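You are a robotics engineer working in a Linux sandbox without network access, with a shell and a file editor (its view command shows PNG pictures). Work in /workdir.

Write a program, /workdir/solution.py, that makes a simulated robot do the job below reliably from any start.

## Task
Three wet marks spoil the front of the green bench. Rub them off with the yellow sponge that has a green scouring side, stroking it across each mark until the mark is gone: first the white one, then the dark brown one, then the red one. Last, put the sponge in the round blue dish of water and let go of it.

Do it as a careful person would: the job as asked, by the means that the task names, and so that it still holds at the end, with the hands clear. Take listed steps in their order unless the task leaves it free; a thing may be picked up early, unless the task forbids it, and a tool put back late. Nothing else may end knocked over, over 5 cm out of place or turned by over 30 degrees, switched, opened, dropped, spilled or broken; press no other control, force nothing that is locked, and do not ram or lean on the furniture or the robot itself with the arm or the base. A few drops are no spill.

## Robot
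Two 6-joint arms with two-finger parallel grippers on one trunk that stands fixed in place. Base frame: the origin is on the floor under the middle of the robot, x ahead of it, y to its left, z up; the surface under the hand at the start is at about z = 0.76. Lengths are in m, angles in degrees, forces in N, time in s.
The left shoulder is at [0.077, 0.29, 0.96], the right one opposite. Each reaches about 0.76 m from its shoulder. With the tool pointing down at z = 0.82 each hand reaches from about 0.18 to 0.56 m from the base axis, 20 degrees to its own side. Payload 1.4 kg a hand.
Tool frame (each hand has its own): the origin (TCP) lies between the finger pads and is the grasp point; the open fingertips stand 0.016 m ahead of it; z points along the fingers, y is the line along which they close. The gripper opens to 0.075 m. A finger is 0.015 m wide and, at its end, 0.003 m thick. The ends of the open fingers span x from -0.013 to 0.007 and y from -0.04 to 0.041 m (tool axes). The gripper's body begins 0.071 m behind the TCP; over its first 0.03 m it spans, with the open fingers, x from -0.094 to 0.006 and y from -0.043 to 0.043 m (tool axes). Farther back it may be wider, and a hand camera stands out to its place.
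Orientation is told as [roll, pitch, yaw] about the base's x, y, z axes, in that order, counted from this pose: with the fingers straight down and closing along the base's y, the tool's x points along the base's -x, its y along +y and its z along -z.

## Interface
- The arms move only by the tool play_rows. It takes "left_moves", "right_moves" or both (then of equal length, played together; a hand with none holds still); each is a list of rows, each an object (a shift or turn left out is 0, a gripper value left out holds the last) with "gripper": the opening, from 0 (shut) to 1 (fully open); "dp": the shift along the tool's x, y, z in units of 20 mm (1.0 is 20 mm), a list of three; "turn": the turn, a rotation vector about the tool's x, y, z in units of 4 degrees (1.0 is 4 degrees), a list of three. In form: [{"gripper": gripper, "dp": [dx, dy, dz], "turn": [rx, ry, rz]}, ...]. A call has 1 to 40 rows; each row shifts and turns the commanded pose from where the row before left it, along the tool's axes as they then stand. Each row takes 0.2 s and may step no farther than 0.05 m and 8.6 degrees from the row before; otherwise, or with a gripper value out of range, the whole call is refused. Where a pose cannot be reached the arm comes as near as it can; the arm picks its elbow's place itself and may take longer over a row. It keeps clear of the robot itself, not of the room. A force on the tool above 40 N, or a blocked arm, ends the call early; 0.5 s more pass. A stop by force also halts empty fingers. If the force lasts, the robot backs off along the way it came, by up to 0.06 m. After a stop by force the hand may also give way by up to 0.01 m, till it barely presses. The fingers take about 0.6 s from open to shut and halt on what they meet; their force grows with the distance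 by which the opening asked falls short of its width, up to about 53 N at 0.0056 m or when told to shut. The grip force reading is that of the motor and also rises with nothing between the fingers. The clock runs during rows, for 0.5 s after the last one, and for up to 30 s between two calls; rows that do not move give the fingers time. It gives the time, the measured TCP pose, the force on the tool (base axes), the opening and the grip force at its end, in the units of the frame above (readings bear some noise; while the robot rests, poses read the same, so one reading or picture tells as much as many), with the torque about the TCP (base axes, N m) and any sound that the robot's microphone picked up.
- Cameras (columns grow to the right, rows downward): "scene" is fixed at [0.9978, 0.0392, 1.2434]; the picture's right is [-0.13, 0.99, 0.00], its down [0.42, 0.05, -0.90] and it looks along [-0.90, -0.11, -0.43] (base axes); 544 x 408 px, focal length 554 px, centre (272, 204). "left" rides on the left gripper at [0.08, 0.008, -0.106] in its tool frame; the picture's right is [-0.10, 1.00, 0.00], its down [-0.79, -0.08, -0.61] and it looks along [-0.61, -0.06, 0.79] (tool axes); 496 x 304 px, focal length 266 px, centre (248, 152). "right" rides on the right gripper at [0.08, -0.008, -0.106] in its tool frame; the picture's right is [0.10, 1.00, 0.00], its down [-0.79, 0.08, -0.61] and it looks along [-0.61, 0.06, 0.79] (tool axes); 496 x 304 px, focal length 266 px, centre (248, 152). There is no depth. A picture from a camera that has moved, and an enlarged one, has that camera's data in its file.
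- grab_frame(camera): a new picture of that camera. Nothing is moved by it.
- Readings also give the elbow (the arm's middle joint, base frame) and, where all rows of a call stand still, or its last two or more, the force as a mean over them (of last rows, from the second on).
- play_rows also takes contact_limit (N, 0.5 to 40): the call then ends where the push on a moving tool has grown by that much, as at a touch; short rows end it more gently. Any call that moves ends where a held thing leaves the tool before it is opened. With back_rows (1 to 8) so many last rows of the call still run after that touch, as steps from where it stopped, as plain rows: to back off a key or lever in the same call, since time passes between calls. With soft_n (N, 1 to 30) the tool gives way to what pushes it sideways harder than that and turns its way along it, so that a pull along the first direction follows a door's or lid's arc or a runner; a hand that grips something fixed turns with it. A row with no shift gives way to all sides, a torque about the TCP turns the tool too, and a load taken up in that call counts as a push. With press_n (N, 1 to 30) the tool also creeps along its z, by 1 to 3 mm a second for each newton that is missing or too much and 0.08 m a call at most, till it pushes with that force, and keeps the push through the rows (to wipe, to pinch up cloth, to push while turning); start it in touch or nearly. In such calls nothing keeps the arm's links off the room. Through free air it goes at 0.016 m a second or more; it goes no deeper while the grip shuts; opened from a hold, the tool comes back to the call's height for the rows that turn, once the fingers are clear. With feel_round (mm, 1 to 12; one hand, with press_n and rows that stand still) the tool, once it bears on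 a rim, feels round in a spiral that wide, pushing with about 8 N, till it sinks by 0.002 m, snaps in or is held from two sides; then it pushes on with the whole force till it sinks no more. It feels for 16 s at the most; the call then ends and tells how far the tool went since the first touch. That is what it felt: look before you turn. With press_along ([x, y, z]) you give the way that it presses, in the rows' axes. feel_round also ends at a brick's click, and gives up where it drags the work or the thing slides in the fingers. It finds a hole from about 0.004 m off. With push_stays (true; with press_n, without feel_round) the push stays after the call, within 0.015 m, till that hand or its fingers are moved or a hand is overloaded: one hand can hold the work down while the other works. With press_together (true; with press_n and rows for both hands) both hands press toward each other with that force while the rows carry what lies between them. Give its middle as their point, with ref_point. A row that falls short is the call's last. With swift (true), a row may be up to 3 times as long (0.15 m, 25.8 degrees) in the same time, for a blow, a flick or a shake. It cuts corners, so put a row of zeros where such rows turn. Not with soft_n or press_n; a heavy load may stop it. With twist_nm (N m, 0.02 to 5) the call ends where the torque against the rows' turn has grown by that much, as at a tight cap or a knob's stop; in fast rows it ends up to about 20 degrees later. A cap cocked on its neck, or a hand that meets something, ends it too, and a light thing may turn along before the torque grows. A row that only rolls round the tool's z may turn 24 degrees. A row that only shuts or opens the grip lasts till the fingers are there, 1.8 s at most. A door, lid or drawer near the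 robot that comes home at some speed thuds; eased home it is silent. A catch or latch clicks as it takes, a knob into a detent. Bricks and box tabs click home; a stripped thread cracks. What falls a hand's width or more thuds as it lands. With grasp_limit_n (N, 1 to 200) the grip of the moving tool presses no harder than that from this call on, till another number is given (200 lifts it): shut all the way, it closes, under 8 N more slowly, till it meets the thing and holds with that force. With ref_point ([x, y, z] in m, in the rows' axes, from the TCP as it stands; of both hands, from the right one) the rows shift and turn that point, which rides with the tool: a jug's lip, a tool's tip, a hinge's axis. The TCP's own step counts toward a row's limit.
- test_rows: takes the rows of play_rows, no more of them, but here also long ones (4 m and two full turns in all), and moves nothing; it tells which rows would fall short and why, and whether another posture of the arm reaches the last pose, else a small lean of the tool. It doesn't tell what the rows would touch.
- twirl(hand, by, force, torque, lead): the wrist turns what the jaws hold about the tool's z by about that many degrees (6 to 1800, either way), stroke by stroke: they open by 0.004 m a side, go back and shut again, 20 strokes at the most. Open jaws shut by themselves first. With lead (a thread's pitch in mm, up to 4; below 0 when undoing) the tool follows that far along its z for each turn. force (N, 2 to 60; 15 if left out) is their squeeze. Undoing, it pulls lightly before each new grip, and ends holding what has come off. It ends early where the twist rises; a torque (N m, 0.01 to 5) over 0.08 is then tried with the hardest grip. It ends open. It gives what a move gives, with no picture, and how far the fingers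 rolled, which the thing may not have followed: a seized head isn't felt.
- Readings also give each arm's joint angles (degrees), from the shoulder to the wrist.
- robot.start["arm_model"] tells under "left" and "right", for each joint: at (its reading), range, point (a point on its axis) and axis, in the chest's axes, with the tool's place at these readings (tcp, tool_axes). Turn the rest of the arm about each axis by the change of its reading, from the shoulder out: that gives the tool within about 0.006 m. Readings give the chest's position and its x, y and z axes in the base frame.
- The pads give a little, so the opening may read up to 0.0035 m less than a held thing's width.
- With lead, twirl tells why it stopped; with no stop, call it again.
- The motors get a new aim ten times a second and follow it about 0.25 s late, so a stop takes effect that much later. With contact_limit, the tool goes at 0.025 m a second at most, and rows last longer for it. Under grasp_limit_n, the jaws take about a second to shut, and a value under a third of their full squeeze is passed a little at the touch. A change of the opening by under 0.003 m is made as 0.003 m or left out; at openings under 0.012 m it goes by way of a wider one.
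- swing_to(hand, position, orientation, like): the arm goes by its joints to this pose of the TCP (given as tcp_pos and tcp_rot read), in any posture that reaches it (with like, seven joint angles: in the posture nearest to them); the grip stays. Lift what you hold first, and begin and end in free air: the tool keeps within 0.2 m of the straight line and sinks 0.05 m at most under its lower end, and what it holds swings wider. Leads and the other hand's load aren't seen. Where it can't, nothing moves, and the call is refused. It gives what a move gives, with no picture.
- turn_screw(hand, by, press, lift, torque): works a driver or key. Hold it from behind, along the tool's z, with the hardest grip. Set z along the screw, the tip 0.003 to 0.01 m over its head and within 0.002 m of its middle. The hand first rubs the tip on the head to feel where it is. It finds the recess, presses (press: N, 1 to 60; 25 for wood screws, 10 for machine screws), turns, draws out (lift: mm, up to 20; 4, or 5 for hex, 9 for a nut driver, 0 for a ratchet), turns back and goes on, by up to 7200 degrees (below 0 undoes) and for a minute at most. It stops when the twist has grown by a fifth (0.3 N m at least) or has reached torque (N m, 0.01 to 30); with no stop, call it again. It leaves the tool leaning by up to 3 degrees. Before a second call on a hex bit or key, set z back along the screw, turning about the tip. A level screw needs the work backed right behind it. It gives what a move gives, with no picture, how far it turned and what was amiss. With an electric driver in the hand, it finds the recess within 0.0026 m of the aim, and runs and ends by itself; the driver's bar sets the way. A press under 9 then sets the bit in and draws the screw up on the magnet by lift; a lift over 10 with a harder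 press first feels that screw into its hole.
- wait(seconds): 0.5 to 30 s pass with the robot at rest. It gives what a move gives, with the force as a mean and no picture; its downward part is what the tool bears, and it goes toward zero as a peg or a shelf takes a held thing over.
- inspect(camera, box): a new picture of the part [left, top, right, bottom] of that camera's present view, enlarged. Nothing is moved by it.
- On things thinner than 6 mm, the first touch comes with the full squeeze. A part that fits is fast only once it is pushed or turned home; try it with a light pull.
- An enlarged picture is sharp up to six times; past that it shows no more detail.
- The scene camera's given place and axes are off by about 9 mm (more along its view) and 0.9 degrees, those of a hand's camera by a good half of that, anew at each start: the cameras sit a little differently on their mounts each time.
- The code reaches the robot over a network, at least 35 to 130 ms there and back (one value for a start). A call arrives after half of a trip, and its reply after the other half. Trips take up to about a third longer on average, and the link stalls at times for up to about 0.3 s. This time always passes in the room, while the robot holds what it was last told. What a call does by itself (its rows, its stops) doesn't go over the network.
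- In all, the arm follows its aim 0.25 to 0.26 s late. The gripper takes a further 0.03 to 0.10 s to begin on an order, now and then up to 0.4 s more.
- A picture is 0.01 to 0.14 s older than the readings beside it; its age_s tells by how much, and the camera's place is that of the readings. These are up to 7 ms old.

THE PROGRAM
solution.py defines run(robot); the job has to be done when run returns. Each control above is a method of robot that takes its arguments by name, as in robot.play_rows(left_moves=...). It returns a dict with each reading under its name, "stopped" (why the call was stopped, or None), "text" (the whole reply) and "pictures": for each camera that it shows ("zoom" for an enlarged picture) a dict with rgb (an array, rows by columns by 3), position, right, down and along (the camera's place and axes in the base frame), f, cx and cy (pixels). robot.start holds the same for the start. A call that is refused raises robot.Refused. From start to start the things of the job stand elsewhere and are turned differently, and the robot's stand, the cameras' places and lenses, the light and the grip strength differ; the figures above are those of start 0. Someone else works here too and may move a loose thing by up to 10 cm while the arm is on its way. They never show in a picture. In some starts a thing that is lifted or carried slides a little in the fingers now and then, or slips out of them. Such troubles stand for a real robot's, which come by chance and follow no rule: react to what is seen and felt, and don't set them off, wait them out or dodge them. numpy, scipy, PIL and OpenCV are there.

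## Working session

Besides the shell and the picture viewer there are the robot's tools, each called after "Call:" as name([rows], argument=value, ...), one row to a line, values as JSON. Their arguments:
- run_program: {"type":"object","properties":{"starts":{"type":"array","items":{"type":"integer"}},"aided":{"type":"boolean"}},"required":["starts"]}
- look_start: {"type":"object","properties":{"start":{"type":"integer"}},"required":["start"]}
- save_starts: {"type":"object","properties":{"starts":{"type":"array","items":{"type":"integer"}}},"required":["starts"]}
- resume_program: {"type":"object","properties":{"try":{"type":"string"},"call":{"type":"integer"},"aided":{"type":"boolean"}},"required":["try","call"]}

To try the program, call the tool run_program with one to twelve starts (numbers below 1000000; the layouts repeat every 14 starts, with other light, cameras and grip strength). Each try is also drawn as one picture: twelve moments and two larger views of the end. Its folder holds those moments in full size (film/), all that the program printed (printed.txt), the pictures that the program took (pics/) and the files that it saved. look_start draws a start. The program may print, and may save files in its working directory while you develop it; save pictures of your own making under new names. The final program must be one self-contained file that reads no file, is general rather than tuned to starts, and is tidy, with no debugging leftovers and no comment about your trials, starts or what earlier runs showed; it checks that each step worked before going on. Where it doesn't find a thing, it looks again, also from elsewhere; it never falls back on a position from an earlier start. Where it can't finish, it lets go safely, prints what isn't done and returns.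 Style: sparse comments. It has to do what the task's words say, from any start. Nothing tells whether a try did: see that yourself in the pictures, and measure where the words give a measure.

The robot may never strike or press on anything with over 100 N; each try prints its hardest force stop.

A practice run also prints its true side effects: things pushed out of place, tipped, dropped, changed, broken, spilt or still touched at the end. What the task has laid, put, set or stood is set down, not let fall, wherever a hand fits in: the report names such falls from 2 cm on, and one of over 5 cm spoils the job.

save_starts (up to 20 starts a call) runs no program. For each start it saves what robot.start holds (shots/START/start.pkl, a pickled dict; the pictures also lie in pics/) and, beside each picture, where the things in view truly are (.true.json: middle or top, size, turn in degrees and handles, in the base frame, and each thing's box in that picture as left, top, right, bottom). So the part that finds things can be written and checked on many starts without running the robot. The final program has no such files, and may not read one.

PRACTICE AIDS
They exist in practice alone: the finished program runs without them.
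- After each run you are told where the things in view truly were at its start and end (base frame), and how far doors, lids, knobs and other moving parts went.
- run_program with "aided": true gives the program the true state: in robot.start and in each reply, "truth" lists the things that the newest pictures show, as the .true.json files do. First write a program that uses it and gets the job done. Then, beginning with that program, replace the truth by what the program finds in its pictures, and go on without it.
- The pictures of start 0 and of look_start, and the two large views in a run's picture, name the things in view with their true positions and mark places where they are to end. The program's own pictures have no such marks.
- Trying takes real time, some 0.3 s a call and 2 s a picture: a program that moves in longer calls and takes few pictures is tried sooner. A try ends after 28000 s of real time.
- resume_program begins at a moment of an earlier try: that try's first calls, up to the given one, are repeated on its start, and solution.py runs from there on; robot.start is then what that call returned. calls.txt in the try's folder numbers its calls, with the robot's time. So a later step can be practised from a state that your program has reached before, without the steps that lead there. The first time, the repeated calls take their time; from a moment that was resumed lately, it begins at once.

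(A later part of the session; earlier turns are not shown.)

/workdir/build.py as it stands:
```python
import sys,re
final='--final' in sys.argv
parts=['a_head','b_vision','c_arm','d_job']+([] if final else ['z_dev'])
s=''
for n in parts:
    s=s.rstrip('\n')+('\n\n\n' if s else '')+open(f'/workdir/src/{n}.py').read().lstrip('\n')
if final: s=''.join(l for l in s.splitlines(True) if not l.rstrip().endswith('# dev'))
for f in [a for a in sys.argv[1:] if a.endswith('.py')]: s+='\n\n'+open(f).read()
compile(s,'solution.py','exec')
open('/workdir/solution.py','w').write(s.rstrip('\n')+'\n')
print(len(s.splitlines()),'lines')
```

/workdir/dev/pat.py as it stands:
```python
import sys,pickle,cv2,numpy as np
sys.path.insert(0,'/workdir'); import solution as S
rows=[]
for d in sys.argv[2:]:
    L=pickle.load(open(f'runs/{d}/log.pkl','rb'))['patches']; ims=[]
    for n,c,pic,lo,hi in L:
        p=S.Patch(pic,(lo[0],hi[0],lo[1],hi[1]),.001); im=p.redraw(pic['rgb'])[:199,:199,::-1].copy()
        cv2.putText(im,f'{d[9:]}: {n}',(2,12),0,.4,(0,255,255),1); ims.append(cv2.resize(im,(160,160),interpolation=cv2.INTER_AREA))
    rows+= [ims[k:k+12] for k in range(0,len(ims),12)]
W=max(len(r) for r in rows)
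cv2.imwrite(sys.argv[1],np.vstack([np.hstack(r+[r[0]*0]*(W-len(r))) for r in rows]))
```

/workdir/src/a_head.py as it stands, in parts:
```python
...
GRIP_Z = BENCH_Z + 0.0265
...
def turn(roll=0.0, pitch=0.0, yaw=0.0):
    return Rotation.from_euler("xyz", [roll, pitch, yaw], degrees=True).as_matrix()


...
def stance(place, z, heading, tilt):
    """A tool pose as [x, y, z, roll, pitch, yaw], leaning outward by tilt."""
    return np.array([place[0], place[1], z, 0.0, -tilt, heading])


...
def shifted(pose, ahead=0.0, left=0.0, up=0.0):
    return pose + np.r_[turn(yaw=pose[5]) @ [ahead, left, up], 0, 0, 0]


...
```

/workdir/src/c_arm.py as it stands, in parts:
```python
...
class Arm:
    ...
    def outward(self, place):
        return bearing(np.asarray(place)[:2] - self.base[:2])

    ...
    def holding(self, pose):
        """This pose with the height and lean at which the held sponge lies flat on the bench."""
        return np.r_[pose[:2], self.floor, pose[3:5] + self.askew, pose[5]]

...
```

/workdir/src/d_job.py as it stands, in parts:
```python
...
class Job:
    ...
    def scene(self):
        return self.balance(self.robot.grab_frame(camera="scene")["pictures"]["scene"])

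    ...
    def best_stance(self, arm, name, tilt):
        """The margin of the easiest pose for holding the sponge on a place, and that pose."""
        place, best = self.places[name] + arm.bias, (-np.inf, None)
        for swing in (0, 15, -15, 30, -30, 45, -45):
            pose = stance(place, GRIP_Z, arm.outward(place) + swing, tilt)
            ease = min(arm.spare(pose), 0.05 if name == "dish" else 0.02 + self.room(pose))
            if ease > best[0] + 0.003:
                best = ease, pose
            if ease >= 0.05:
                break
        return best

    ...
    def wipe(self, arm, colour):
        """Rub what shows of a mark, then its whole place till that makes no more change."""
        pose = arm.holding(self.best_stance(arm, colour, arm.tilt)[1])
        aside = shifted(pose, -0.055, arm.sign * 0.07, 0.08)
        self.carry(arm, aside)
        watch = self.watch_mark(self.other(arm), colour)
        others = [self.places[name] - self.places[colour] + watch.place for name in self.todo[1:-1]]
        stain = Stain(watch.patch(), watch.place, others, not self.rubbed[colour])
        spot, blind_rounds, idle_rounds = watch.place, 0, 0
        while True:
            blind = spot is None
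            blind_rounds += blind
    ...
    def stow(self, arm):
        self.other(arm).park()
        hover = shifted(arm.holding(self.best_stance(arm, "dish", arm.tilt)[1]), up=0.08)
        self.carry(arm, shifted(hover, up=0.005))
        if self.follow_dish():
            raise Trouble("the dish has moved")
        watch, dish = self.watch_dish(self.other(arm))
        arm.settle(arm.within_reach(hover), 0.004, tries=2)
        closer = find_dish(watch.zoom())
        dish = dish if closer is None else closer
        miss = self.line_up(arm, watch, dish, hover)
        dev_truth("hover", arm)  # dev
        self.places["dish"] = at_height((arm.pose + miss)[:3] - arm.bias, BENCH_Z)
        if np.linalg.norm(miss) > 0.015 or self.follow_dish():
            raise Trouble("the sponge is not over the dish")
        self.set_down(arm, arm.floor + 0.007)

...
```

```bash
cd /workdir && for s in 3016 3015 3019 3021; do echo == $s; grep "share\|path\|remains\|TROUBLE\|pick" runs/044_start$s/log.txt | cut -c1-200; done; python dev/pat.py /tmp/pat.png 044_start3016 044_start3015 044_start3019 044_start3021
```

```text
== 3016
[14 15.1] share [('sponge', 'left', 0.0, 11.56), ('white', 'left', 0.0, 3.23), ('brown', 'right', 0.0, 0.53), ('red', 'right', 0.0, 0.0), ('dish', 'right', 0.0, 14.28)]
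[14 15.1] pick left flat [0.4841 0.2176 0.7755] 111.73998119331823 0.05 [  0.4841   0.2176   0.7865   0.     -30.     -68.26  ]
[30 30.4] share [('white', 'left', 0.0, 3.23), ('brown', 'left', 0.0, 0.0), ('red', 'left', 0.0, 0.0), ('dish', 'right', 0.0, 15.78)]
[35 36.2] path white clipped by [ 0.0015 -0.0006] spare 0.05 left 30.0
[57 62.6] remains [(28, array([-0.0035,  0.0143])), (23, array([-0.0095,  0.0086])), (16, array([-0.001 ,  0.0051])), (16, array([0.002 , 0.0001]))] 2590 False
[58 62.6] path white clipped by [ 0.0015 -0.0006] spare 0.05 left 30.0
[75 85.3] remains [] 89 False
[76 85.3] path white clipped by [-0.0007  0.001 ] spare 0.05 left 30.0
[101 114.1] remains [] 6 False
[102 114.1] share [('brown', 'left', 0.0, 0.0), ('red', 'left', 0.0, 0.0), ('dish', 'right', 0.0, 15.5)]
[107 119.4] path brown clipped by [-0.0355  0.0222] spare -0.019999999999999997 left 30.0
[124 142.5] remains [] 2026 False
[125 142.5] path brown clipped by [-0.0372  0.0233] spare -0.019999999999999997 left 30.0
[145 169.4] remains [] 58 False
[146 169.4] share [('red', 'left', 0.0, 0.0), ('dish', 'right', 0.0, 15.5)]
[151 174.4] path red clipped by [ 0.0013 -0.0009] spare 0.05 left 30.0
[168 197.3] remains [(41, array([ 0.0099, -0.0271]))] 1595 False
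[169 197.3] path red clipped by [ 0.0013 -0.0009] spare 0.05 left 30.0
[188 221.0] remains [] 78 False
[189 221.0] path red clipped by [-0.0017  0.0011] spare 0.05 left 30.0
[210 248.2] remains [] 0 False
[211 248.2] share [('dish', 'right', 0.0, 15.68)]
[236 277.7] share [('sponge', 'right', 0.0, 0.0), ('dish', 'right', 0.0, 14.28)]
[236 277.7] pick right flat [ 0.4356 -0.0085  0.7755] 179.63920867927456 0.05 [  0.4356  -0.0085   0.7865   0.     -20.      -0.3608]
== 3015
[14 13.5] share [('sponge', 'left', 0.0, 11.62), ('white', 'left', 0.0, 0.88), ('brown', 'left', 0.18, 0.18), ('red', 'left', 0.0, 0.0), ('dish', 'right', 0.0, 3.58)]
[14 13.5] pick left flat [0.5041 0.1984 0.7755] 110.04146547911984 0.05 [  0.5041   0.1984   0.7865   0.     -40.     -69.9585]
[32 29.8] share [('white', 'left', 0.0, 0.88), ('brown', 'left', 0.0, 0.18), ('red', 'left', 0.0, 0.0), ('dish', 'right', 0.0, 3.58)]
[37 35.4] path white clipped by [ 0.0015 -0.0006] spare 0.05 left 40.0
[56 57.5] remains [(32, array([ 0.0091, -0.0196])), (31, array([ 0.0118, -0.0076])), (28, array([0.0135, 0.0244])), (23, array([ 0.0025, -0.0164]))] 2569 False
[57 57.5] path white clipped by [ 0.0015 -0.0006] spare 0.05 left 40.0
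[74 79.4] remains [(39, array([-0.0065,  0.0053])), (12, array([-0.0033, -0.0014])), (6, array([0.0014, 0.0451]))] 136 False
[75 79.4] path white clipped by [ 0.0015 -0.0006] spare 0.05 left 40.0
[93 102.2] remains [(73, array([-0.0067,  0.0078])), (23, array([-0.0041, -0.0031])), (9, array([0.0089, 0.0378]))] 235 False
[94 102.2] path white clipped by [ 0.0015 -0.0006] spare 0.05 left 40.0
[111 124.4] remains [(24, array([-0.0018,  0.0038])), (18, array([ 0.0006, -0.0031]))] 132 False
[112 124.4] path white clipped by [ 0.0015 -0.0006] spare 0.05 left 40.0
[129 146.3] remains [(24, array([-0.0035,  0.0006])), (24, array([ 0.0004, -0.0062]))] 112 False
[130 146.3] path white clipped by [ 0.0015 -0.0006] spare 0.05 left 40.0
[147 168.1] remains [] 78 False
[148 168.1] path white clipped by [-0.0007  0.001 ] spare 0.05 left 40.0
[169 194.6] remains [] 0 False
[170 194.6] share [('brown', 'left', 0.0, 0.18), ('red', 'left', 0.0, 0.0), ('dish', 'right', 0.0, 13.75)]
[175 198.4] path brown clipped by [ 0.0007 -0.0004] spare 0.035 left 40.0
[192 222.6] remains [] 1965 False
[193 222.6] path brown clipped by [-0.0025  0.0015] spare 0.035 left 40.0
[215 251.0] remains [] 25 False
[216 251.0] share [('red', 'left', 0.0, 0.0), ('dish', 'right', 0.0, 13.75)]
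[221 254.6] path red clipped by [ 0.0013 -0.0009] spare 0.05 left 40.0
[241 277.8] remains [(15, array([0.0001, 0.0125])), (9, array([ 0.0067, -0.0071]))] 1686 False
[242 277.8] path red clipped by [ 0.0013 -0.0009] spare 0.05 left 40.0
[259 299.1] remains [] 136 False
[260 299.1] path red clipped by [-0.0017  0.0011] spare 0.05 left 40.0
[281 325.3] remains [] 0 False
[282 325.3] share [('dish', 'right', 0.0, 13.75)]
[306 354.0] share [('sponge', 'right', 0.0, 0.0), ('dish', 'right', 0.0, 13.75)]
[306 354.0] pick right flat [ 0.4371 -0.0025  0.7755] -5.93380160182366 0.05 [  0.4371  -0.0025   0.7865   0.     -20.      -5.9338]
== 3019
[14 15.9] share [('sponge', 'left', 0.0, 11.86), ('white', 'left', 0.0, 13.93), ('brown', 'left', 0.0, 0.35), ('red', 'left', 0.0, 0.0), ('dish', 'left', 0.35, 0.0)]
[14 15.9] pick left flat [0.5183 0.2289 0.7755] -8.575329660362172 0.05 [  0.5183   0.2289   0.7865   0.     -40.      -8.5753]
[30 30.8] share [('white', 'left', 0.0, 13.93), ('brown', 'left', 0.0, 0.35), ('red', 'left', 0.0, 0.0), ('dish', 'left', 0.35, 0.0)]
[37 37.5] path white clipped by [ 0.0015 -0.0005] spare 0.05 left 40.0
[54 60.6] remains [(41, array([0.0066, 0.0333])), (38, array([0.0181, 0.0258])), (37, array([-0.0122,  0.0023])), (23, array([-0.0435, -0.0167]))] 3328 False
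[55 60.6] path white clipped by [ 0.0015 -0.0005] spare 0.05 left 40.0
[79 88.5] remains [(22, array([-0.0516, -0.0503]))] 152 False
[80 88.5] path white clipped by [0.0386 0.0076] spare 0.05 left 40.0
[97 109.5] remains [] 19 False
[98 109.5] path white clipped by [-0.      0.0012] spare 0.05 left 40.0
[121 137.6] remains [] 0 False
[122 137.6] share [('brown', 'left', 0.0, 0.35), ('red', 'left', 0.0, 0.0), ('dish', 'left', 0.18, 0.0)]
[129 143.3] path brown clipped by [ 0.0014 -0.0007] spare 0.05 left 40.0
[146 166.9] remains [] 2540 False
[147 166.9] path brown clipped by [-0.0018  0.0009] spare 0.05 left 40.0
[167 194.3] remains [] 84 False
[168 194.3] share [('red', 'left', 0.0, 0.0), ('dish', 'left', 0.18, 0.0)]
[175 200.1] path red clipped by [ 0.0014 -0.0007] spare 0.05 left 40.0
[193 224.1] remains [(75, array([-0.0151,  0.013 ])), (65, array([-0.0222, -0.0252])), (20, array([-0.0067,  0.0078]))] 1992 True
[194 224.1] path red clipped by [ 0.0014 -0.0007] spare 0.05 left 40.0
[211 247.1] remains [(59, array([-0.0089, -0.0376]))] 215 False
[212 247.1] path red clipped by [ 0.0014 -0.0007] spare 0.05 left 40.0
[231 271.9] remains [] 84 False
[232 271.9] path red clipped by [-0.0018  0.0009] spare 0.05 left 40.0
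[253 300.1] remains [] 0 False
[254 300.1] share [('dish', 'left', 0.18, 0.0)]
== 3021
[14 14.6] share [('sponge', 'left', 0.0, 10.96), ('white', 'left', 0.0, 0.88), ('brown', 'left', 0.18, 0.0), ('red', 'left', 0.0, 0.0), ('dish', 'right', 0.0, 15.15)]
[14 14.6] pick left flat [0.4957 0.2019 0.7755] 16.580547060047497 0.05 [  0.4957   0.2019   0.7865   0.     -40.      16.5805]
[30 30.9] share [('white', 'left', 0.0, 0.88), ('brown', 'left', 0.0, 0.0), ('red', 'left', 0.0, 0.0), ('dish', 'right', 0.0, 15.15)]
[35 36.7] path white clipped by [ 0.0015 -0.0006] spare 0.05 left 40.0
[52 59.7] remains [(111, array([0.0097, 0.0214])), (33, array([-0.0027,  0.0206])), (31, array([-0.0058, -0.0277])), (19, array([-0.0361, -0.0083]))] 2307 False
[53 59.7] path white clipped by [ 0.0015 -0.0006] spare 0.05 left 40.0
[70 82.7] remains [(41, array([-0.0204,  0.0056])), (32, array([-0.0001,  0.0025])), (31, array([-0.0164, -0.0485])), (20, array([-0.0472, -0.0292]))] 220 False
[71 82.7] path white clipped by [ 0.0015 -0.0006] spare 0.05 left 40.0
[89 106.4] remains [(31, array([ 0.0025, -0.0535])), (25, array([-0.0048,  0.0018])), (22, array([-0.0279, -0.0343])), (19, array([ 0.0037, -0.0021]))] 123 False
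[90 106.4] path white clipped by [ 0.0115 -0.0048] spare 0.05 left 40.0
[107 127.4] remains [(24, array([-0.0188,  0.06  ])), (19, array([-0.0103,  0.056 ]))] 53 False
[108 127.4] path white clipped by [ 0.0015 -0.0006] spare 0.05 left 40.0
[126 151.3] remains [] 41 False
[127 151.3] path white clipped by [-0.0007  0.001 ] spare 0.05 left 40.0
[148 178.9] remains [] 0 False
[149 178.9] share [('brown', 'left', 0.0, 0.0), ('red', 'left', 0.0, 0.0), ('dish', 'right', 0.0, 14.98)]
[154 183.1] path brown clipped by [ 0.0014 -0.0008] spare 0.05 left 40.0
[171 208.6] remains [] 1781 False
[172 208.6] path brown clipped by [-0.0017  0.0011] spare 0.045 left 40.0
[192 237.7] remains [] 0 False
[193 237.7] share [('red', 'left', 0.0, 0.0), ('dish', 'right', 0.0, 15.15)]
[198 241.8] path red clipped by [ 0.0013 -0.0009] spare 0.05 left 40.0
[218 267.1] remains [(56, array([-0.0165,  0.0363])), (44, array([ 0.0047, -0.0072]))] 1507 False
[219 267.1] path red clipped by [ 0.0013 -0.0009] spare 0.05 left 40.0
[237 291.5] remains [] 152 False
[238 291.5] path red clipped by [-0.0017  0.0011] spare 0.05 left 40.0
[259 320.3] remains [] 0 False
[260 320.3] share [('dish', 'right', 0.0, 15.32)]
[285 352.1] share [('sponge', 'right', 0.0, 0.0), ('dish', 'right', 0.0, 15.32)]
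[285 352.1] pick right flat [ 0.439  -0.0077  0.7755] -4.04802426846171 0.05 [  0.439   -0.0077   0.7865   0.     -20.      -4.048 ]
```

View /tmp/pat.png

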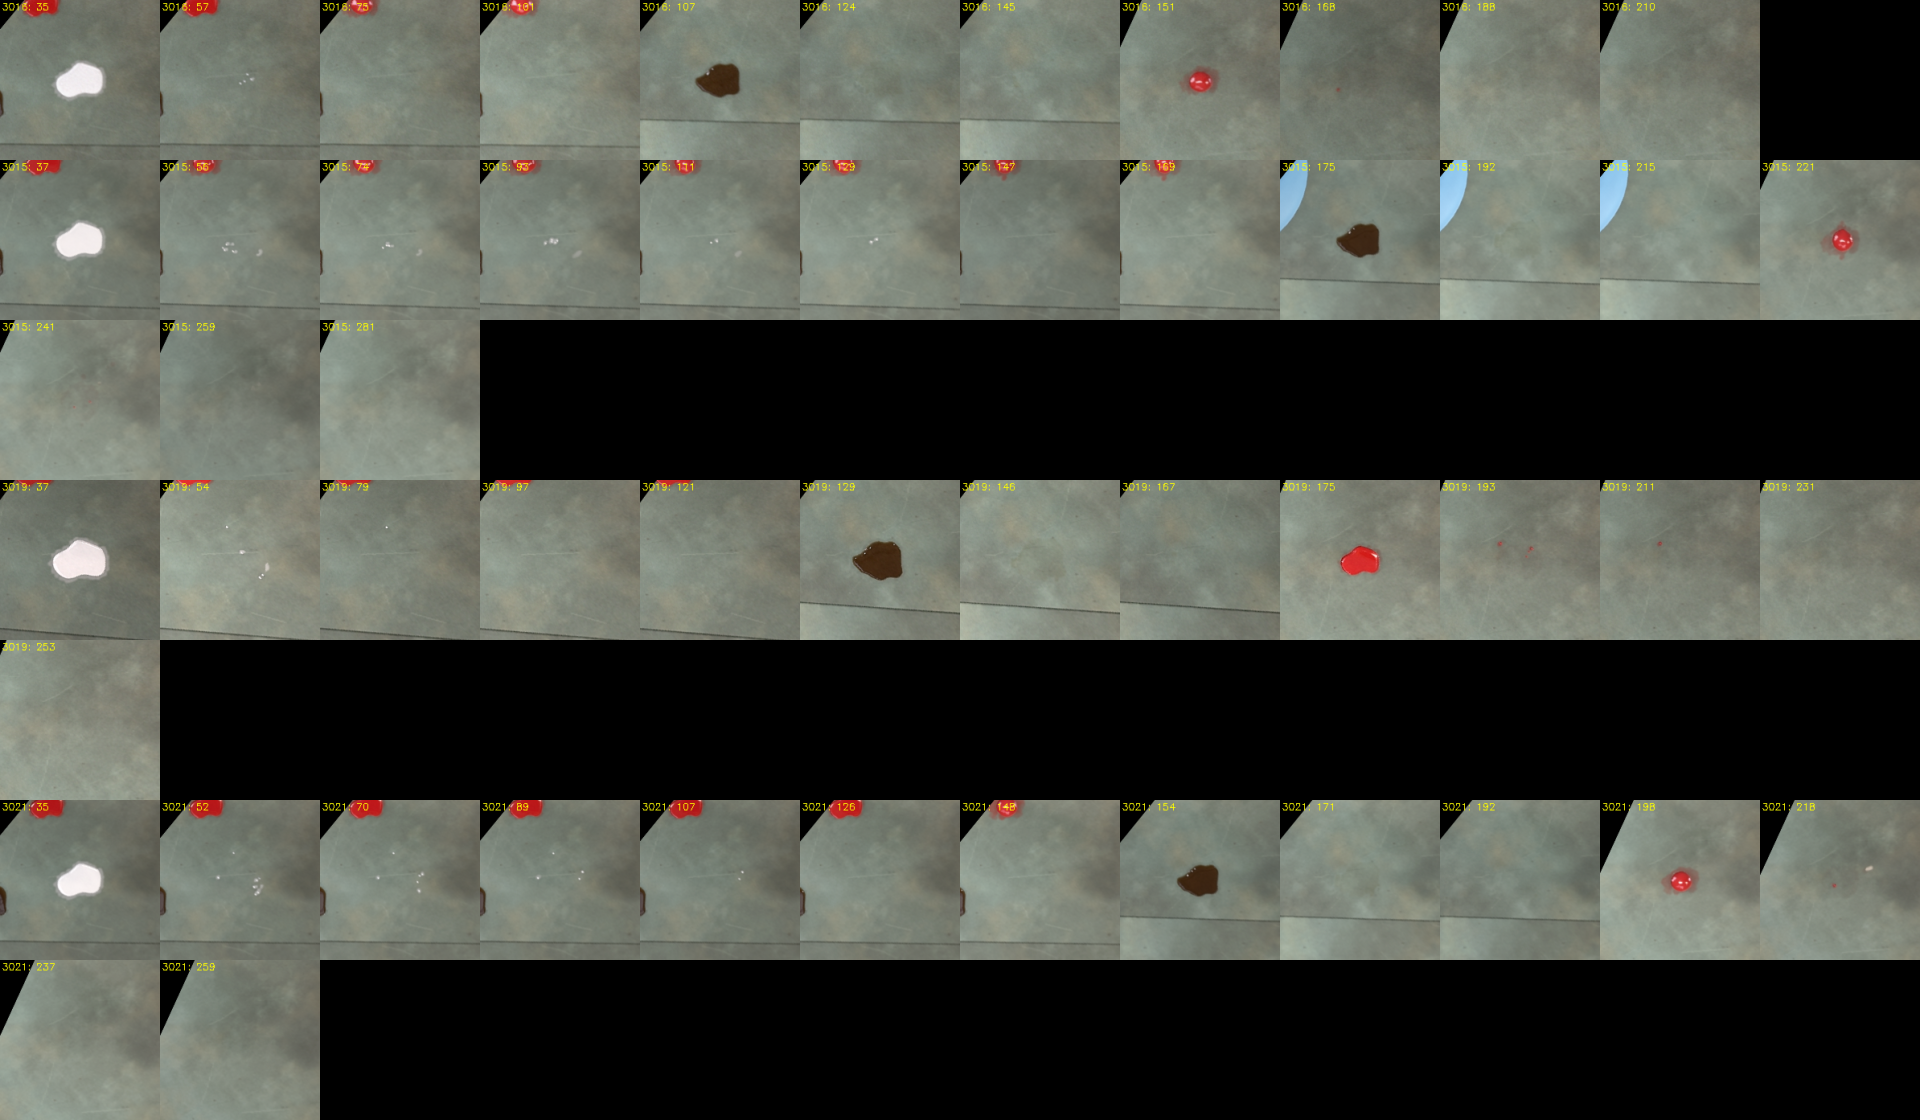

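```bash
cd /workdir && python - <<'E'
import re,glob,numpy as np
R={}
for f in sorted(glob.glob('runs/0[234]*/log.txt')):
    g=None
    for l in open(f):
        m=re.search(r'pick (\w+) (\w+) .*\[([^\[]*)\]\s*$',l)
        if m: g=np.array(m.group(3).split(),float)
        m=re.search(r'gripped (\w+) \[(.*?)\]',l)
        if m and g is not None and len(g)==6:
            p=np.array(m.group(2).split(),float); R.setdefault((m.group(1),g[4]),[]).append(np.r_[p[3:5]-g[3:5],p[2]]); g=None
for k,v in sorted(R.items()):
    v=np.array(v); print(k,len(v),'pitch askew',np.percentile(v[:,1],[0,10,50,90,100]).round(1),'z',np.percentile(v[:,2],[10,50,90]).round(4))
E
```

```text
('left', np.float64(-40.0)) 86 pitch askew [-3.7 -2.5  1.1  3.4  5.1] z [0.7816 0.788  0.8009]
('left', np.float64(-30.0)) 22 pitch askew [-2.5  1.1  2.9  5.3  6.1] z [0.7797 0.7874 0.7918]
('left', np.float64(-20.0)) 4 pitch askew [3.5 3.6 3.8 4.1 4.2] z [0.7858 0.7859 0.7861]
('right', np.float64(-40.0)) 16 pitch askew [-7.  -3.2  0.8  3.4  4.1] z [0.7846 0.7906 0.7956]
('right', np.float64(-30.0)) 6 pitch askew [0.5 0.6 2.2 3.5 3.9] z [0.7848 0.7902 0.7926]
('right', np.float64(-20.0)) 18 pitch askew [-0.7  0.4  2.7  4.1  4.4] z [0.7854 0.7886 0.7941]
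```

```bash
cd /workdir && python - <<'E'
def sub(p,old,new):
    s=open(p).read(); assert s.count(old)==1,(s.count(old),old); open(p,'w').write(s.replace(old,new))
J='src/d_job.py'
sub(J,'''            pose = stance(place, GRIP_Z, arm.outward(place) + swing, tilt)
''','''            pose = stance(place, GRIP_Z, arm.outward(place) + swing, tilt)
            if arm is self.holder and tilt == arm.tilt:
                pose = arm.holding(pose)
''')
sub(J,'''        pose = arm.holding(self.best_stance(arm, colour, arm.tilt)[1])
''','''        pose = self.best_stance(arm, colour, arm.tilt)[1]
''')
sub(J,'''shifted(arm.holding(self.best_stance(arm, "dish", arm.tilt)[1]), up=0.08)''','''shifted(self.best_stance(arm, "dish", arm.tilt)[1], up=0.08)''')
E
cat > dev/cramp.py <<'E'
# test only: until the first setback the sponge stops short of the brown mark's far edge
_best_tilt, _path = Job.best_tilt, Job.path
def _careless(self, arm, name):
    if not self.setbacks and arm is self.holder and name == "brown" and arm.side == "left":
        return 0.0, arm.tilt
    return _best_tilt(self, arm, name)
def _short(self, arm, pose, colour, spot, pattern):
    path = _path(self, arm, pose, colour, spot, pattern)
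    if colour == "brown" and not self.setbacks:
        ahead = turn(yaw=pose[5])[:, 0]
        path = [p - ahead * max(0, p @ ahead + 0.036) - ahead * 0.012 * (k % 2) for k, p in enumerate(path)]
    return path
Job.best_tilt, Job.path = _careless, _short
E
python build.py dev/cramp.py
```

```text
1446 lines
```

Call:
run_program(starts=[3016,3030,3010], aided=true)

```text
start 3016: the program ran to its end; ended at 483 s after 416 calls; force stops 0; side effects: none; picture: runs/045_start3016/film.png
truly, at the start (base frame, m): sponge middle [0.486, 0.213, 0.776]; blue water dish middle [0.457, -0.235, 0.787], turned 154.0 degrees
truly, at the end (base frame, m): sponge middle [0.461, -0.229, 0.78]; blue water dish middle [0.464, -0.234, 0.787], turned 154.0 degrees
setback: the sponge does not get at what is left of the brown mark
done

start 3030: the program ran to its end; ended at 388 s after 349 calls; force stops 0; side effects: none; picture: runs/045_start3030/film.png
truly, at the start (base frame, m): sponge middle [0.486, 0.213, 0.776]; blue water dish middle [0.457, -0.235, 0.787], turned 154.0 degrees
truly, at the end (base frame, m): sponge middle [0.46, -0.231, 0.78]; blue water dish middle [0.459, -0.235, 0.787], turned 154.0 degrees
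done

start 3010: the program ran to its end; ended at 356 s after 322 calls; force stops 0; side effects: none; picture: runs/045_start3010/film.png
truly, at the start (base frame, m): sponge middle [0.444, 0.137, 0.776]; blue water dish middle [0.368, -0.168, 0.787], turned 0.0 degrees
truly, at the end (base frame, m): sponge middle [0.365, -0.17, 0.78]; blue water dish middle [0.369, -0.17, 0.787], turned 0.0 degrees
done
```

```bash
cd /workdir && for s in 3016 3030 3010; do echo == $s; grep "share\|path\|remains\|TROUBLE\|pick" runs/045_start$s/log.txt | cut -c1-200; done; python dev/pat.py /tmp/pat.png 045_start3016 045_start3030 045_start3010
```

```text
== 3016
[14 14.9] share [('sponge', 'left', 0.0, 11.56), ('white', 'left', 0.0, 3.23), ('brown', 'right', 0.0, 0.53), ('red', 'right', 0.0, 0.0), ('dish', 'right', 0.0, 14.45)]
[14 14.9] pick left flat [0.4838 0.2174 0.7755] 111.754905920275 0.05 [  0.4838   0.2174   0.7865   0.     -30.     -68.2451]
[31 31.3] share [('white', 'left', 0.0, 3.23), ('brown', 'left', 0.0, 0.0), ('red', 'left', 0.0, 0.0), ('dish', 'right', 0.0, 15.95)]
[36 37.0] path white clipped by [ 0.0015 -0.0006] spare 0.05 left 30.0
[59 64.1] remains [] 2645 False
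[60 64.1] path white clipped by [-0.0007  0.001 ] spare 0.05 left 30.0
[82 91.1] remains [] 8 False
[83 91.1] share [('brown', 'left', 0.0, 0.0), ('red', 'left', 0.0, 0.0), ('dish', 'right', 0.0, 15.6)]
[88 96.4] path brown clipped by [-0.0429  0.0269] spare -0.014999999999999998 left 30.0
[107 121.2] remains [(156, array([ 0.0542, -0.0443]))] 1974 False
[108 121.2] path brown clipped by [-0.0571  0.0369] spare -0.014999999999999998 left 30.0
[127 146.0] remains [(157, array([ 0.0567, -0.0367])), (7, array([ 0.0822, -0.0122]))] 184 False
[128 146.0] path brown clipped by [-0.0568  0.0368] spare -0.014999999999999998 left 30.0
[147 171.2] remains [(161, array([ 0.0568, -0.0367]))] 21 False
[148 171.2] path brown clipped by [-0.0568  0.0367] spare -0.014999999999999998 left 30.0
[167 196.0] remains [(158, array([ 0.057 , -0.0362]))] 19 False
[167 196.0] TROUBLE the sponge does not get at what is left of the brown mark
[169 198.8] share [('brown', 'right', 0.0, 2.02), ('red', 'right', 0.0, 0.0), ('dish', 'right', 0.0, 15.6)]
[195 230.7] share [('sponge', 'right', 0.08, 0.12), ('brown', 'right', 0.0, 0.53), ('red', 'right', 0.0, 0.0), ('dish', 'right', 0.0, 14.1)]
[195 230.7] pick right flat [ 0.4134 -0.0915  0.7755] 3.294027388715941 0.04123677811906307 [  0.4134  -0.0915   0.7865   0.     -40.       3.294 ]
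[218 250.8] path brown clipped by [0.0016 0.0003] spare 0.04 right 40.0
[240 278.9] remains [] 389 False
[241 278.9] path brown clipped by [-0.0024 -0.0006] spare 0.04 right 40.0
[266 310.7] remains [] 97 False
[267 310.7] path brown clipped by [-0.0024 -0.0006] spare 0.04 right 40.0
[293 344.1] remains [] 126 False
[294 344.1] path brown clipped by [-0.0024 -0.0006] spare 0.04 right 40.0
[318 375.5] remains [] 40 False
[319 375.5] share [('red', 'right', 0.0, 0.0), ('dish', 'right', 0.0, 14.1)]
[324 379.1] path red clipped by [0.0012 0.001 ] spare 0.05 right 40.0
[343 402.3] remains [] 1330 False
[344 402.3] path red clipped by [-0.0015 -0.0013] spare 0.05 right 40.0
[364 428.2] remains [] 0 False
[365 428.2] share [('dish', 'right', 0.0, 14.1)]
== 3030
[14 13.8] share [('sponge', 'left', 0.0, 11.56), ('white', 'left', 0.0, 0.88), ('brown', 'left', 0.0, 0.0), ('red', 'left', 0.0, 0.0), ('dish', 'right', 0.0, 14.1)]
[14 13.8] pick left flat [0.4854 0.2155 0.7755] 111.57934241946917 0.05 [  0.4854   0.2155   0.7865   0.     -40.     -68.4207]
[29 28.3] share [('white', 'left', 0.0, 0.88), ('brown', 'left', 0.0, 0.0), ('red', 'left', 0.0, 0.0), ('dish', 'right', 0.0, 14.45)]
[34 33.9] path white clipped by [ 0.0015 -0.0006] spare 0.05 left 40.0
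[50 55.0] remains [(31, array([-0.0178,  0.0339])), (23, array([-0.0035,  0.0096]))] 2557 False
[51 55.0] path white clipped by [ 0.0015 -0.0006] spare 0.05 left 40.0
[69 77.7] remains [(35, array([-0.0036,  0.0014]))] 74 False
[70 77.7] path white clipped by [ 0.0015 -0.0006] spare 0.05 left 40.0
[87 99.9] remains [] 37 False
[88 99.9] path white clipped by [-0.0003  0.0011] spare 0.05 left 40.0
[109 126.8] remains [] 4 False
[110 126.8] share [('brown', 'left', 0.0, 0.0), ('red', 'left', 0.0, 0.0), ('dish', 'right', 0.0, 14.45)]
[115 130.7] path brown clipped by [-0.0345  0.0217] spare 0.035 left 40.0
[133 149.9] remains [(32, array([ 0.0446, -0.0427]))] 1962 False
[134 149.9] path brown clipped by [-0.051   0.0323] spare 0.035 left 40.0
[151 168.5] remains [] 158 False
[152 168.5] path brown clipped by [-0.0355  0.0224] spare 0.035 left 40.0
[175 193.5] remains [] 0 False
[176 193.5] share [('red', 'left', 0.0, 0.0), ('dish', 'right', 0.0, 14.62)]
[181 197.3] path red clipped by [ 0.0013 -0.0009] spare 0.05 left 40.0
[199 220.2] remains [(29, array([ 0.0314, -0.0017])), (21, array([0.0112, 0.0082])), (11, array([0.0042, 0.0051]))] 1689 False
[200 220.2] path red clipped by [ 0.0013 -0.0009] spare 0.05 left 40.0
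[217 242.4] remains [(36, array([-0.0055,  0.0023]))] 174 False
[218 242.4] path red clipped by [ 0.0013 -0.0009] spare 0.05 left 40.0
[235 264.9] remains [] 63 False
[236 264.9] path red clipped by [-0.0017  0.0011] spare 0.05 left 40.0
[257 291.6] remains [] 0 False
[258 291.6] share [('dish', 'right', 0.0, 14.45)]
[283 321.5] share [('sponge', 'right', 0.0, 0.0), ('dish', 'right', 0.0, 14.1)]
[283 321.5] pick right flat [ 0.4391 -0.0008  0.7755] 179.46059197949847 0.05 [  0.4391  -0.0008   0.7865   0.     -20.      -0.5394]
== 3010
[14 13.5] share [('sponge', 'left', 0.0, 0.54), ('white', 'left', 0.0, 0.0), ('brown', 'left', 0.0, 0.0), ('red', 'left', 0.0, 0.24), ('dish', 'left', 0.0, 0.0)]
[14 13.5] pick left flat [0.4501 0.1366 0.7755] 108.42944704953928 0.05 [  0.4501   0.1366   0.7865   0.     -40.     -71.5706]
[30 28.5] share [('white', 'left', 0.0, 0.0), ('brown', 'left', 0.0, 0.0), ('red', 'left', 0.0, 0.24), ('dish', 'left', 0.0, 0.0)]
[35 33.8] path white clipped by [ 0.0014 -0.0008] spare 0.05 left 40.0
[51 54.7] remains [(49, array([-0.0119, -0.0322]))] 2933 False
[52 54.7] path white clipped by [0.0011 0.0029] spare 0.05 left 40.0
[69 71.5] remains [] 92 False
[70 71.5] path white clipped by [-0.0017  0.001 ] spare 0.05 left 40.0
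[91 98.3] remains [] 0 False
[92 98.3] share [('brown', 'left', 0.0, 0.0), ('red', 'left', 0.0, 0.24), ('dish', 'left', 0.0, 0.0)]
[97 102.3] path brown clipped by [-0.0319  0.0254] spare 0.045 left 40.0
[115 121.8] remains [] 2196 False
[116 121.8] path brown clipped by [-0.0329  0.0261] spare 0.045 left 40.0
[136 145.1] remains [] 8 False
[137 145.1] share [('red', 'left', 0.0, 0.24), ('dish', 'left', 0.0, 0.0)]
[142 149.1] path red clipped by [ 0.0012 -0.0011] spare 0.05 left 40.0
[163 173.2] remains [(87, array([-0.0204,  0.0486])), (42, array([-0.0084, -0.0027]))] 2050 False
[164 173.2] path red clipped by [ 0.0012 -0.0011] spare 0.05 left 40.0
[182 195.7] remains [(37, array([ 0.0115, -0.0496]))] 198 False
[183 195.7] path red clipped by [ 0.0012 -0.0011] spare 0.05 left 40.0
[202 219.6] remains [(46, array([-0.0056,  0.0048]))] 118 False
[203 219.6] path red clipped by [ 0.0012 -0.0011] spare 0.05 left 40.0
[226 245.8] remains [(42, array([-0.0014, -0.0004]))] 70 False
[227 245.8] path red clipped by [ 0.0012 -0.0011] spare 0.05 left 40.0
[246 269.6] remains [] 73 False
[247 269.6] path red clipped by [-0.0015  0.0013] spare 0.05 left 40.0
[270 297.2] remains [] 0 False
[271 297.2] share [('dish', 'left', 0.0, 0.0)]
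```

View /tmp/pat.png

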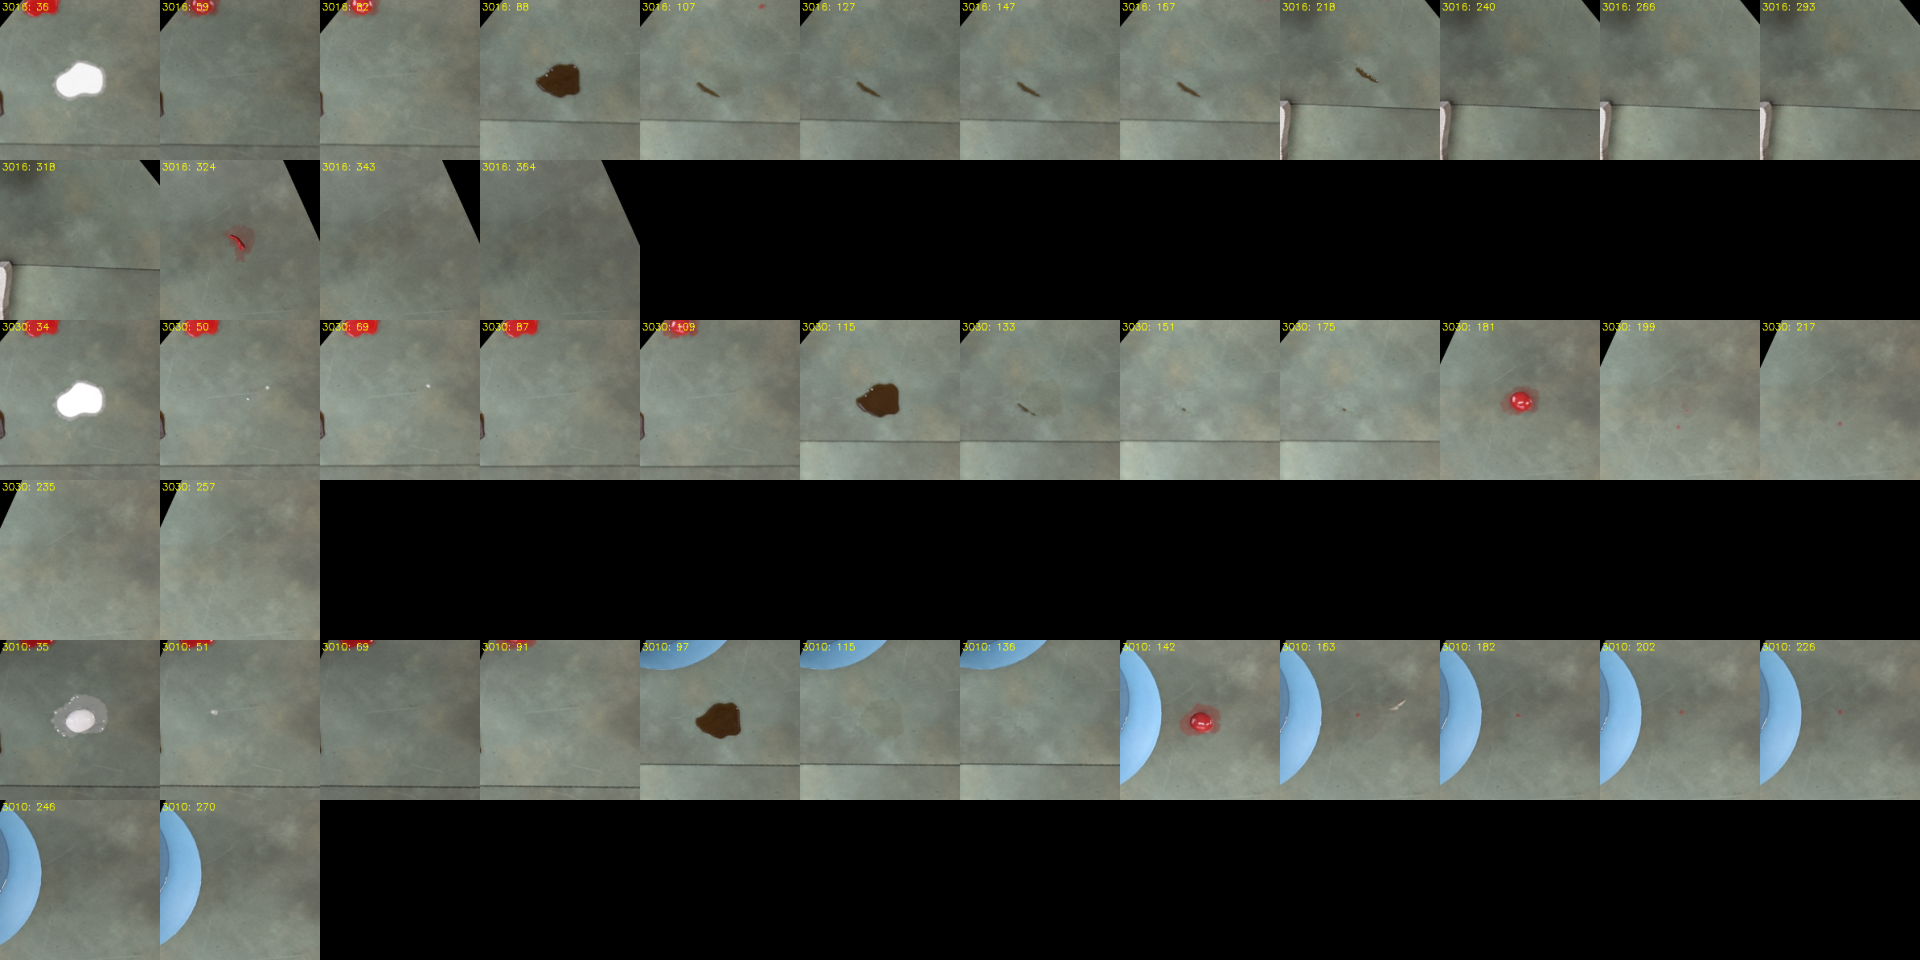

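```bash
cd /workdir && python - <<'E'
import sys,glob,json,os,cv2,numpy as np
sys.argv=['x']
from PIL import Image
def load(p):
    j=json.load(open(p[:-4]+'.json')); d={k:np.array(v) if isinstance(v,list) else v for k,v in j.items()}
    d['rgb']=np.array(Image.open(p).convert('RGB')); return d
ims=[]
for p in sorted(glob.glob('runs/045_start3016/pics/*scene.png')):
    im=cv2.imread(p)[200:400,200:500]; im=cv2.resize(im,(420,280)); cv2.putText(im,os.path.basename(p)[:3],(2,16),0,.6,(0,255,255),2); ims.append(im)
ims=ims[1:13]
ims+=[ims[0]*0]*(-len(ims)%4)
cv2.imwrite('/tmp/sc.png',np.vstack([np.hstack(ims[i:i+4]) for i in range(0,len(ims),4)]))
E
```

```text
(no output)
```

View /tmp/sc.png

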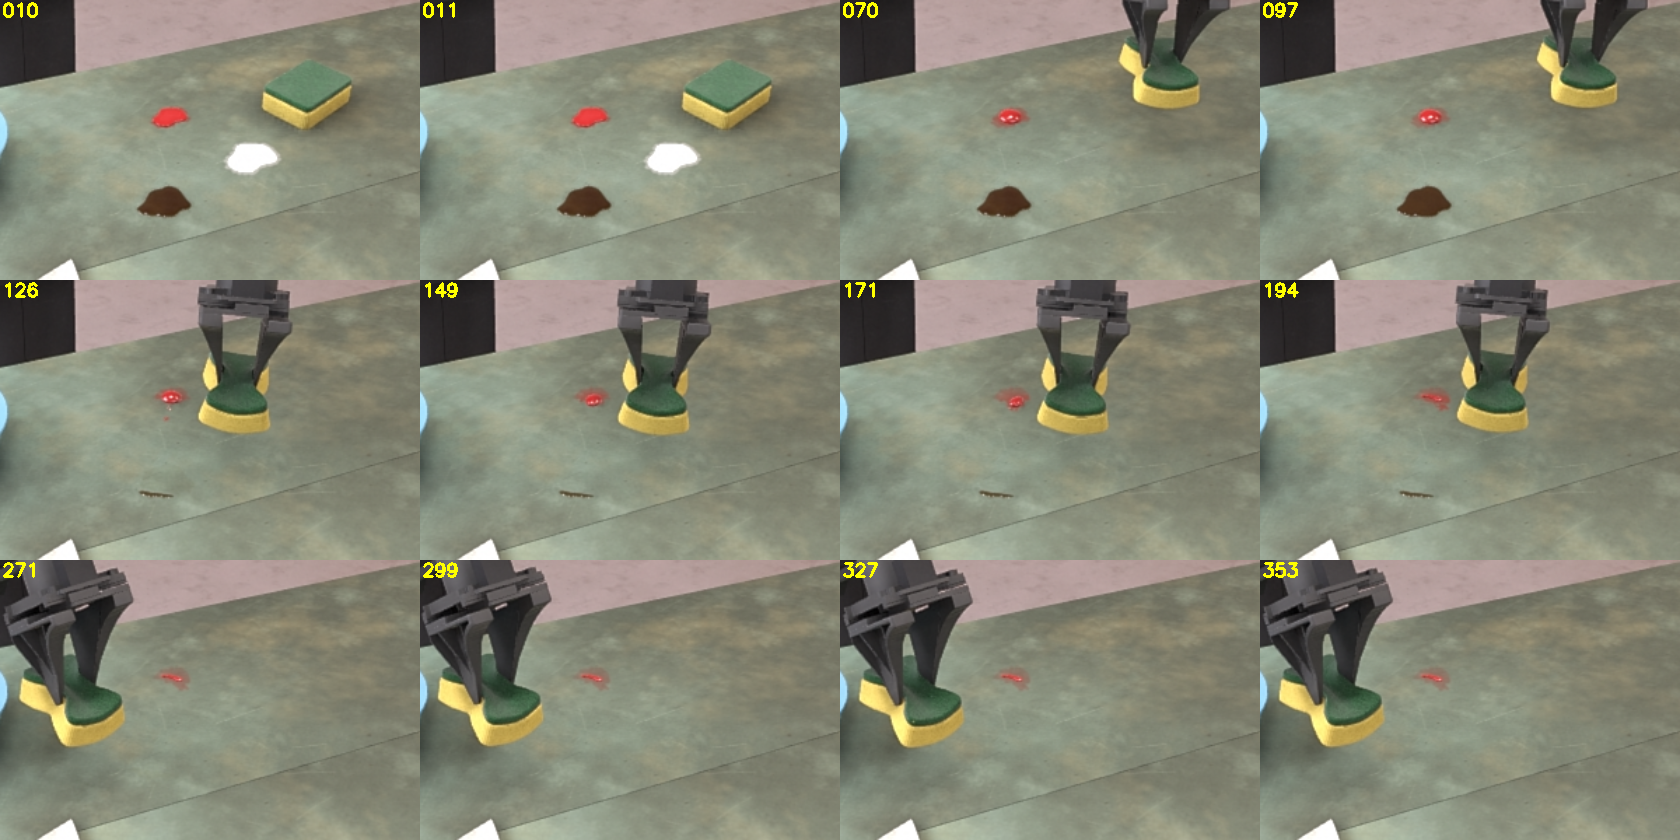

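```bash
cd /workdir && cat dev/plan1.py dev/inject.py; for d in runs/039_* runs/040_*; do echo $d; cat $d/printed.txt | tr '\n' ';'; echo; done
```

```text
PLAN = {5: ["across", "before white 1"], 1: ["edge white 4", "dish"], 3: ["slide white", "before red 2"],
        8: ["sponge far", "before brown 3"], 2: ["edge brown 1", "slide red"], 13: ["sponge near", "before dish 1"]}
LAYOUT = {0: (0.444, 0.137), 1: (0.448, 0.219), 2: (0.342, 0.136), 3: (0.445, 0.256), 4: (0.566, 0.155), 5: (0.511, 0.193), 6: (0.486, 0.213),
          7: (0.504, 0.185), 8: (0.56, 0.167), 9: (0.503, 0.236), 10: (0.54, 0.147), 11: (0.491, 0.206), 12: (0.538, 0.239), 13: (0.462, 0.195)}
FAULT = {}
def want(name):
    if "layout" not in FAULT:
        c = DEV["truth"]["sponge"]["centre"]
        FAULT["layout"] = min(LAYOUT, key=lambda k: apart(LAYOUT[k], c))
        FAULT["left"] = list(PLAN.get(FAULT["layout"], ()))
    if name in FAULT["left"]:
        FAULT["left"].remove(name); dev("INJECT", name); print("inject", name)
        return True
def drop(arm):
    arm.play([{"gripper": 1}, {}, {}, {}]); arm.play([{"dp": [0, 0, -0.01]}]); arm.play([{"gripper": SQUEEZE}, {}, {}])
_carry, _look, _rub, _stow, _line = Job.carry, Job.look_for_sponge, Job.rub, Job.stow, Job.line_up
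def carry(self, arm, goal):
    k = FAULT["carry", self.todo[0]] = FAULT.get(("carry", self.todo[0]), 0) + 1
    if want(f"before {self.todo[0]} {k}"): drop(arm)
    if want(f"edge {self.todo[0]} {k}"):
        p = arm.command.copy(); q = np.r_[p[:2], 0.83, 0, -20, p[5]]; arm.move(q)
        arm.move(np.r_[q[:2], 0.84, -70 * arm.sign, -10, q[5]], step=0.01); arm.move(shifted(arm.command, up=-0.028), step=0.005); dev_truth("edge", arm)
        arm.play([{"gripper": 1}, {}, {}, {}]); arm.play([{"dp": [0, 0, -0.5]}] * 6); arm.command = arm.pose.copy(); arm.move(shifted(arm.command, up=0.08)); arm.grip(SQUEEZE); arm.move(shifted(p, up=0.08))
    if self.todo[0] == "dish" and want("rim"):
        d = self.places["dish"]; v = (arm.pose[:3] - d) * [1, 1, 0]; v *= 0.075 / np.linalg.norm(v)
        _carry(self, arm, goal + np.r_[v, 0, 0, 0]); drop(arm)
    if self.todo[0] == "dish" and want("outer rim"):
        d = self.places["dish"]; v = (arm.pose[:3] - d) * [1, 1, 0]; v *= 0.1 / np.linalg.norm(v)
        _carry(self, arm, goal + np.r_[v, 0, 0, 0]); drop(arm)
    _carry(self, arm, goal)
def look(self, arm):
    s = _look(self, arm)
    if want("sponge far"): s.place = s.place + [-0.05, 0.08, 0]
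    elif want("sponge near"): s.place = s.place + [0.02, -0.035, 0]
    return s
def rub(self, arm, watch, pose, colour, path):
    _rub(self, arm, watch, pose, colour, path)
    if want("slide " + colour):
        self.touch_down(arm, arm.floor); arm.grip(0.85); arm.move(shifted(arm.command, -0.02, 0, 0.012), step=0.005); arm.grip(SQUEEZE)
        arm.move(shifted(arm.command, up=0.04), step=0.01)
def stow(self, arm):
    if want("dish"):
        self.places["dish"] = self.places["dish"] + [0.06, 0.07, 0]
        if self.dish_in_scene is not None: self.dish_in_scene = self.dish_in_scene + [0.06, 0.07, 0]
    if want("dish unseen"): self.places["dish"] = self.places["dish"] + [-0.06, 0.07, 0]
    _stow(self, arm)
Job.carry, Job.look_for_sponge, Job.rub, Job.stow = carry, look, rub, stow
_grasp = Job.best_grasp
def best_grasp(self, arm, place, yaw, errands):
    r = _grasp(self, arm, place, yaw, errands)
    return (-1, r[1]) if errands and want("across") else r
Job.best_grasp = best_grasp
runs/039_start1009
done: white;done: brown;done: red;done: dish;
runs/039_start1011
done: white;done: brown;done: red;done: dish;
runs/039_start1014
done: white;done: brown;done: red;done: dish;
runs/039_start1015
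done: white;done: brown;done: red;done: dish;
runs/039_start1016
done: white;done: brown;done: red;done: dish;
runs/039_start1017
done: white;done: brown;done: red;done: dish;
runs/039_start1018
done: white;done: brown;done: red;done: dish;
runs/039_start1019
done: white;done: brown;done: red;done: dish;
runs/039_start1020
done: white;done: brown;done: red;done: dish;
runs/039_start1021
done: white;done: brown;done: red;done: dish;
runs/039_start197
done: white;done: brown;done: red;done: dish;
runs/039_start231
done: white;done: brown;done: red;done: dish;
runs/040_start239
inject edge white 4;setback: the sponge is not in the hand;done: white;done: brown;done: red;inject dish;setback: the dish has moved;done: dish;
runs/040_start240
done: white;inject edge brown 1;setback: the sponge is not in the hand;done: brown;inject slide red;done: red;done: dish;
runs/040_start241
inject slide white;done: white;done: brown;inject before red 2;setback: the sponge is not in the hand;done: red;done: dish;
runs/040_start243
inject across;setback: the sponge lay badly for taking;inject before white 1;setback: the sponge is not in the hand;done: white;done: brown;done: red;done: dish;
runs/040_start246
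inject sponge far;setback: the sponge has moved;done: white;inject before brown 3;setback: the sponge is not in the hand;done: brown;done: red;done: dish;
runs/040_start251
inject sponge near;done: white;done: brown;done: red;inject before dish 1;setback: the sponge is not in the hand;done: dish;
```

```bash
cd /workdir && cat > dev/plan2.py <<'E'
PLAN = {6: ["before brown 2", "dish"], 7: ["slide white", "before brown 3"], 11: ["edge white 4"], 12: ["sponge far", "before brown 1"],
        4: ["before white 3", "slide brown"], 0: ["sponge near", "before red 3", "before dish 1"]}
E
python build.py dev/plan2.py dev/inject.py
```

```text
1487 lines
```

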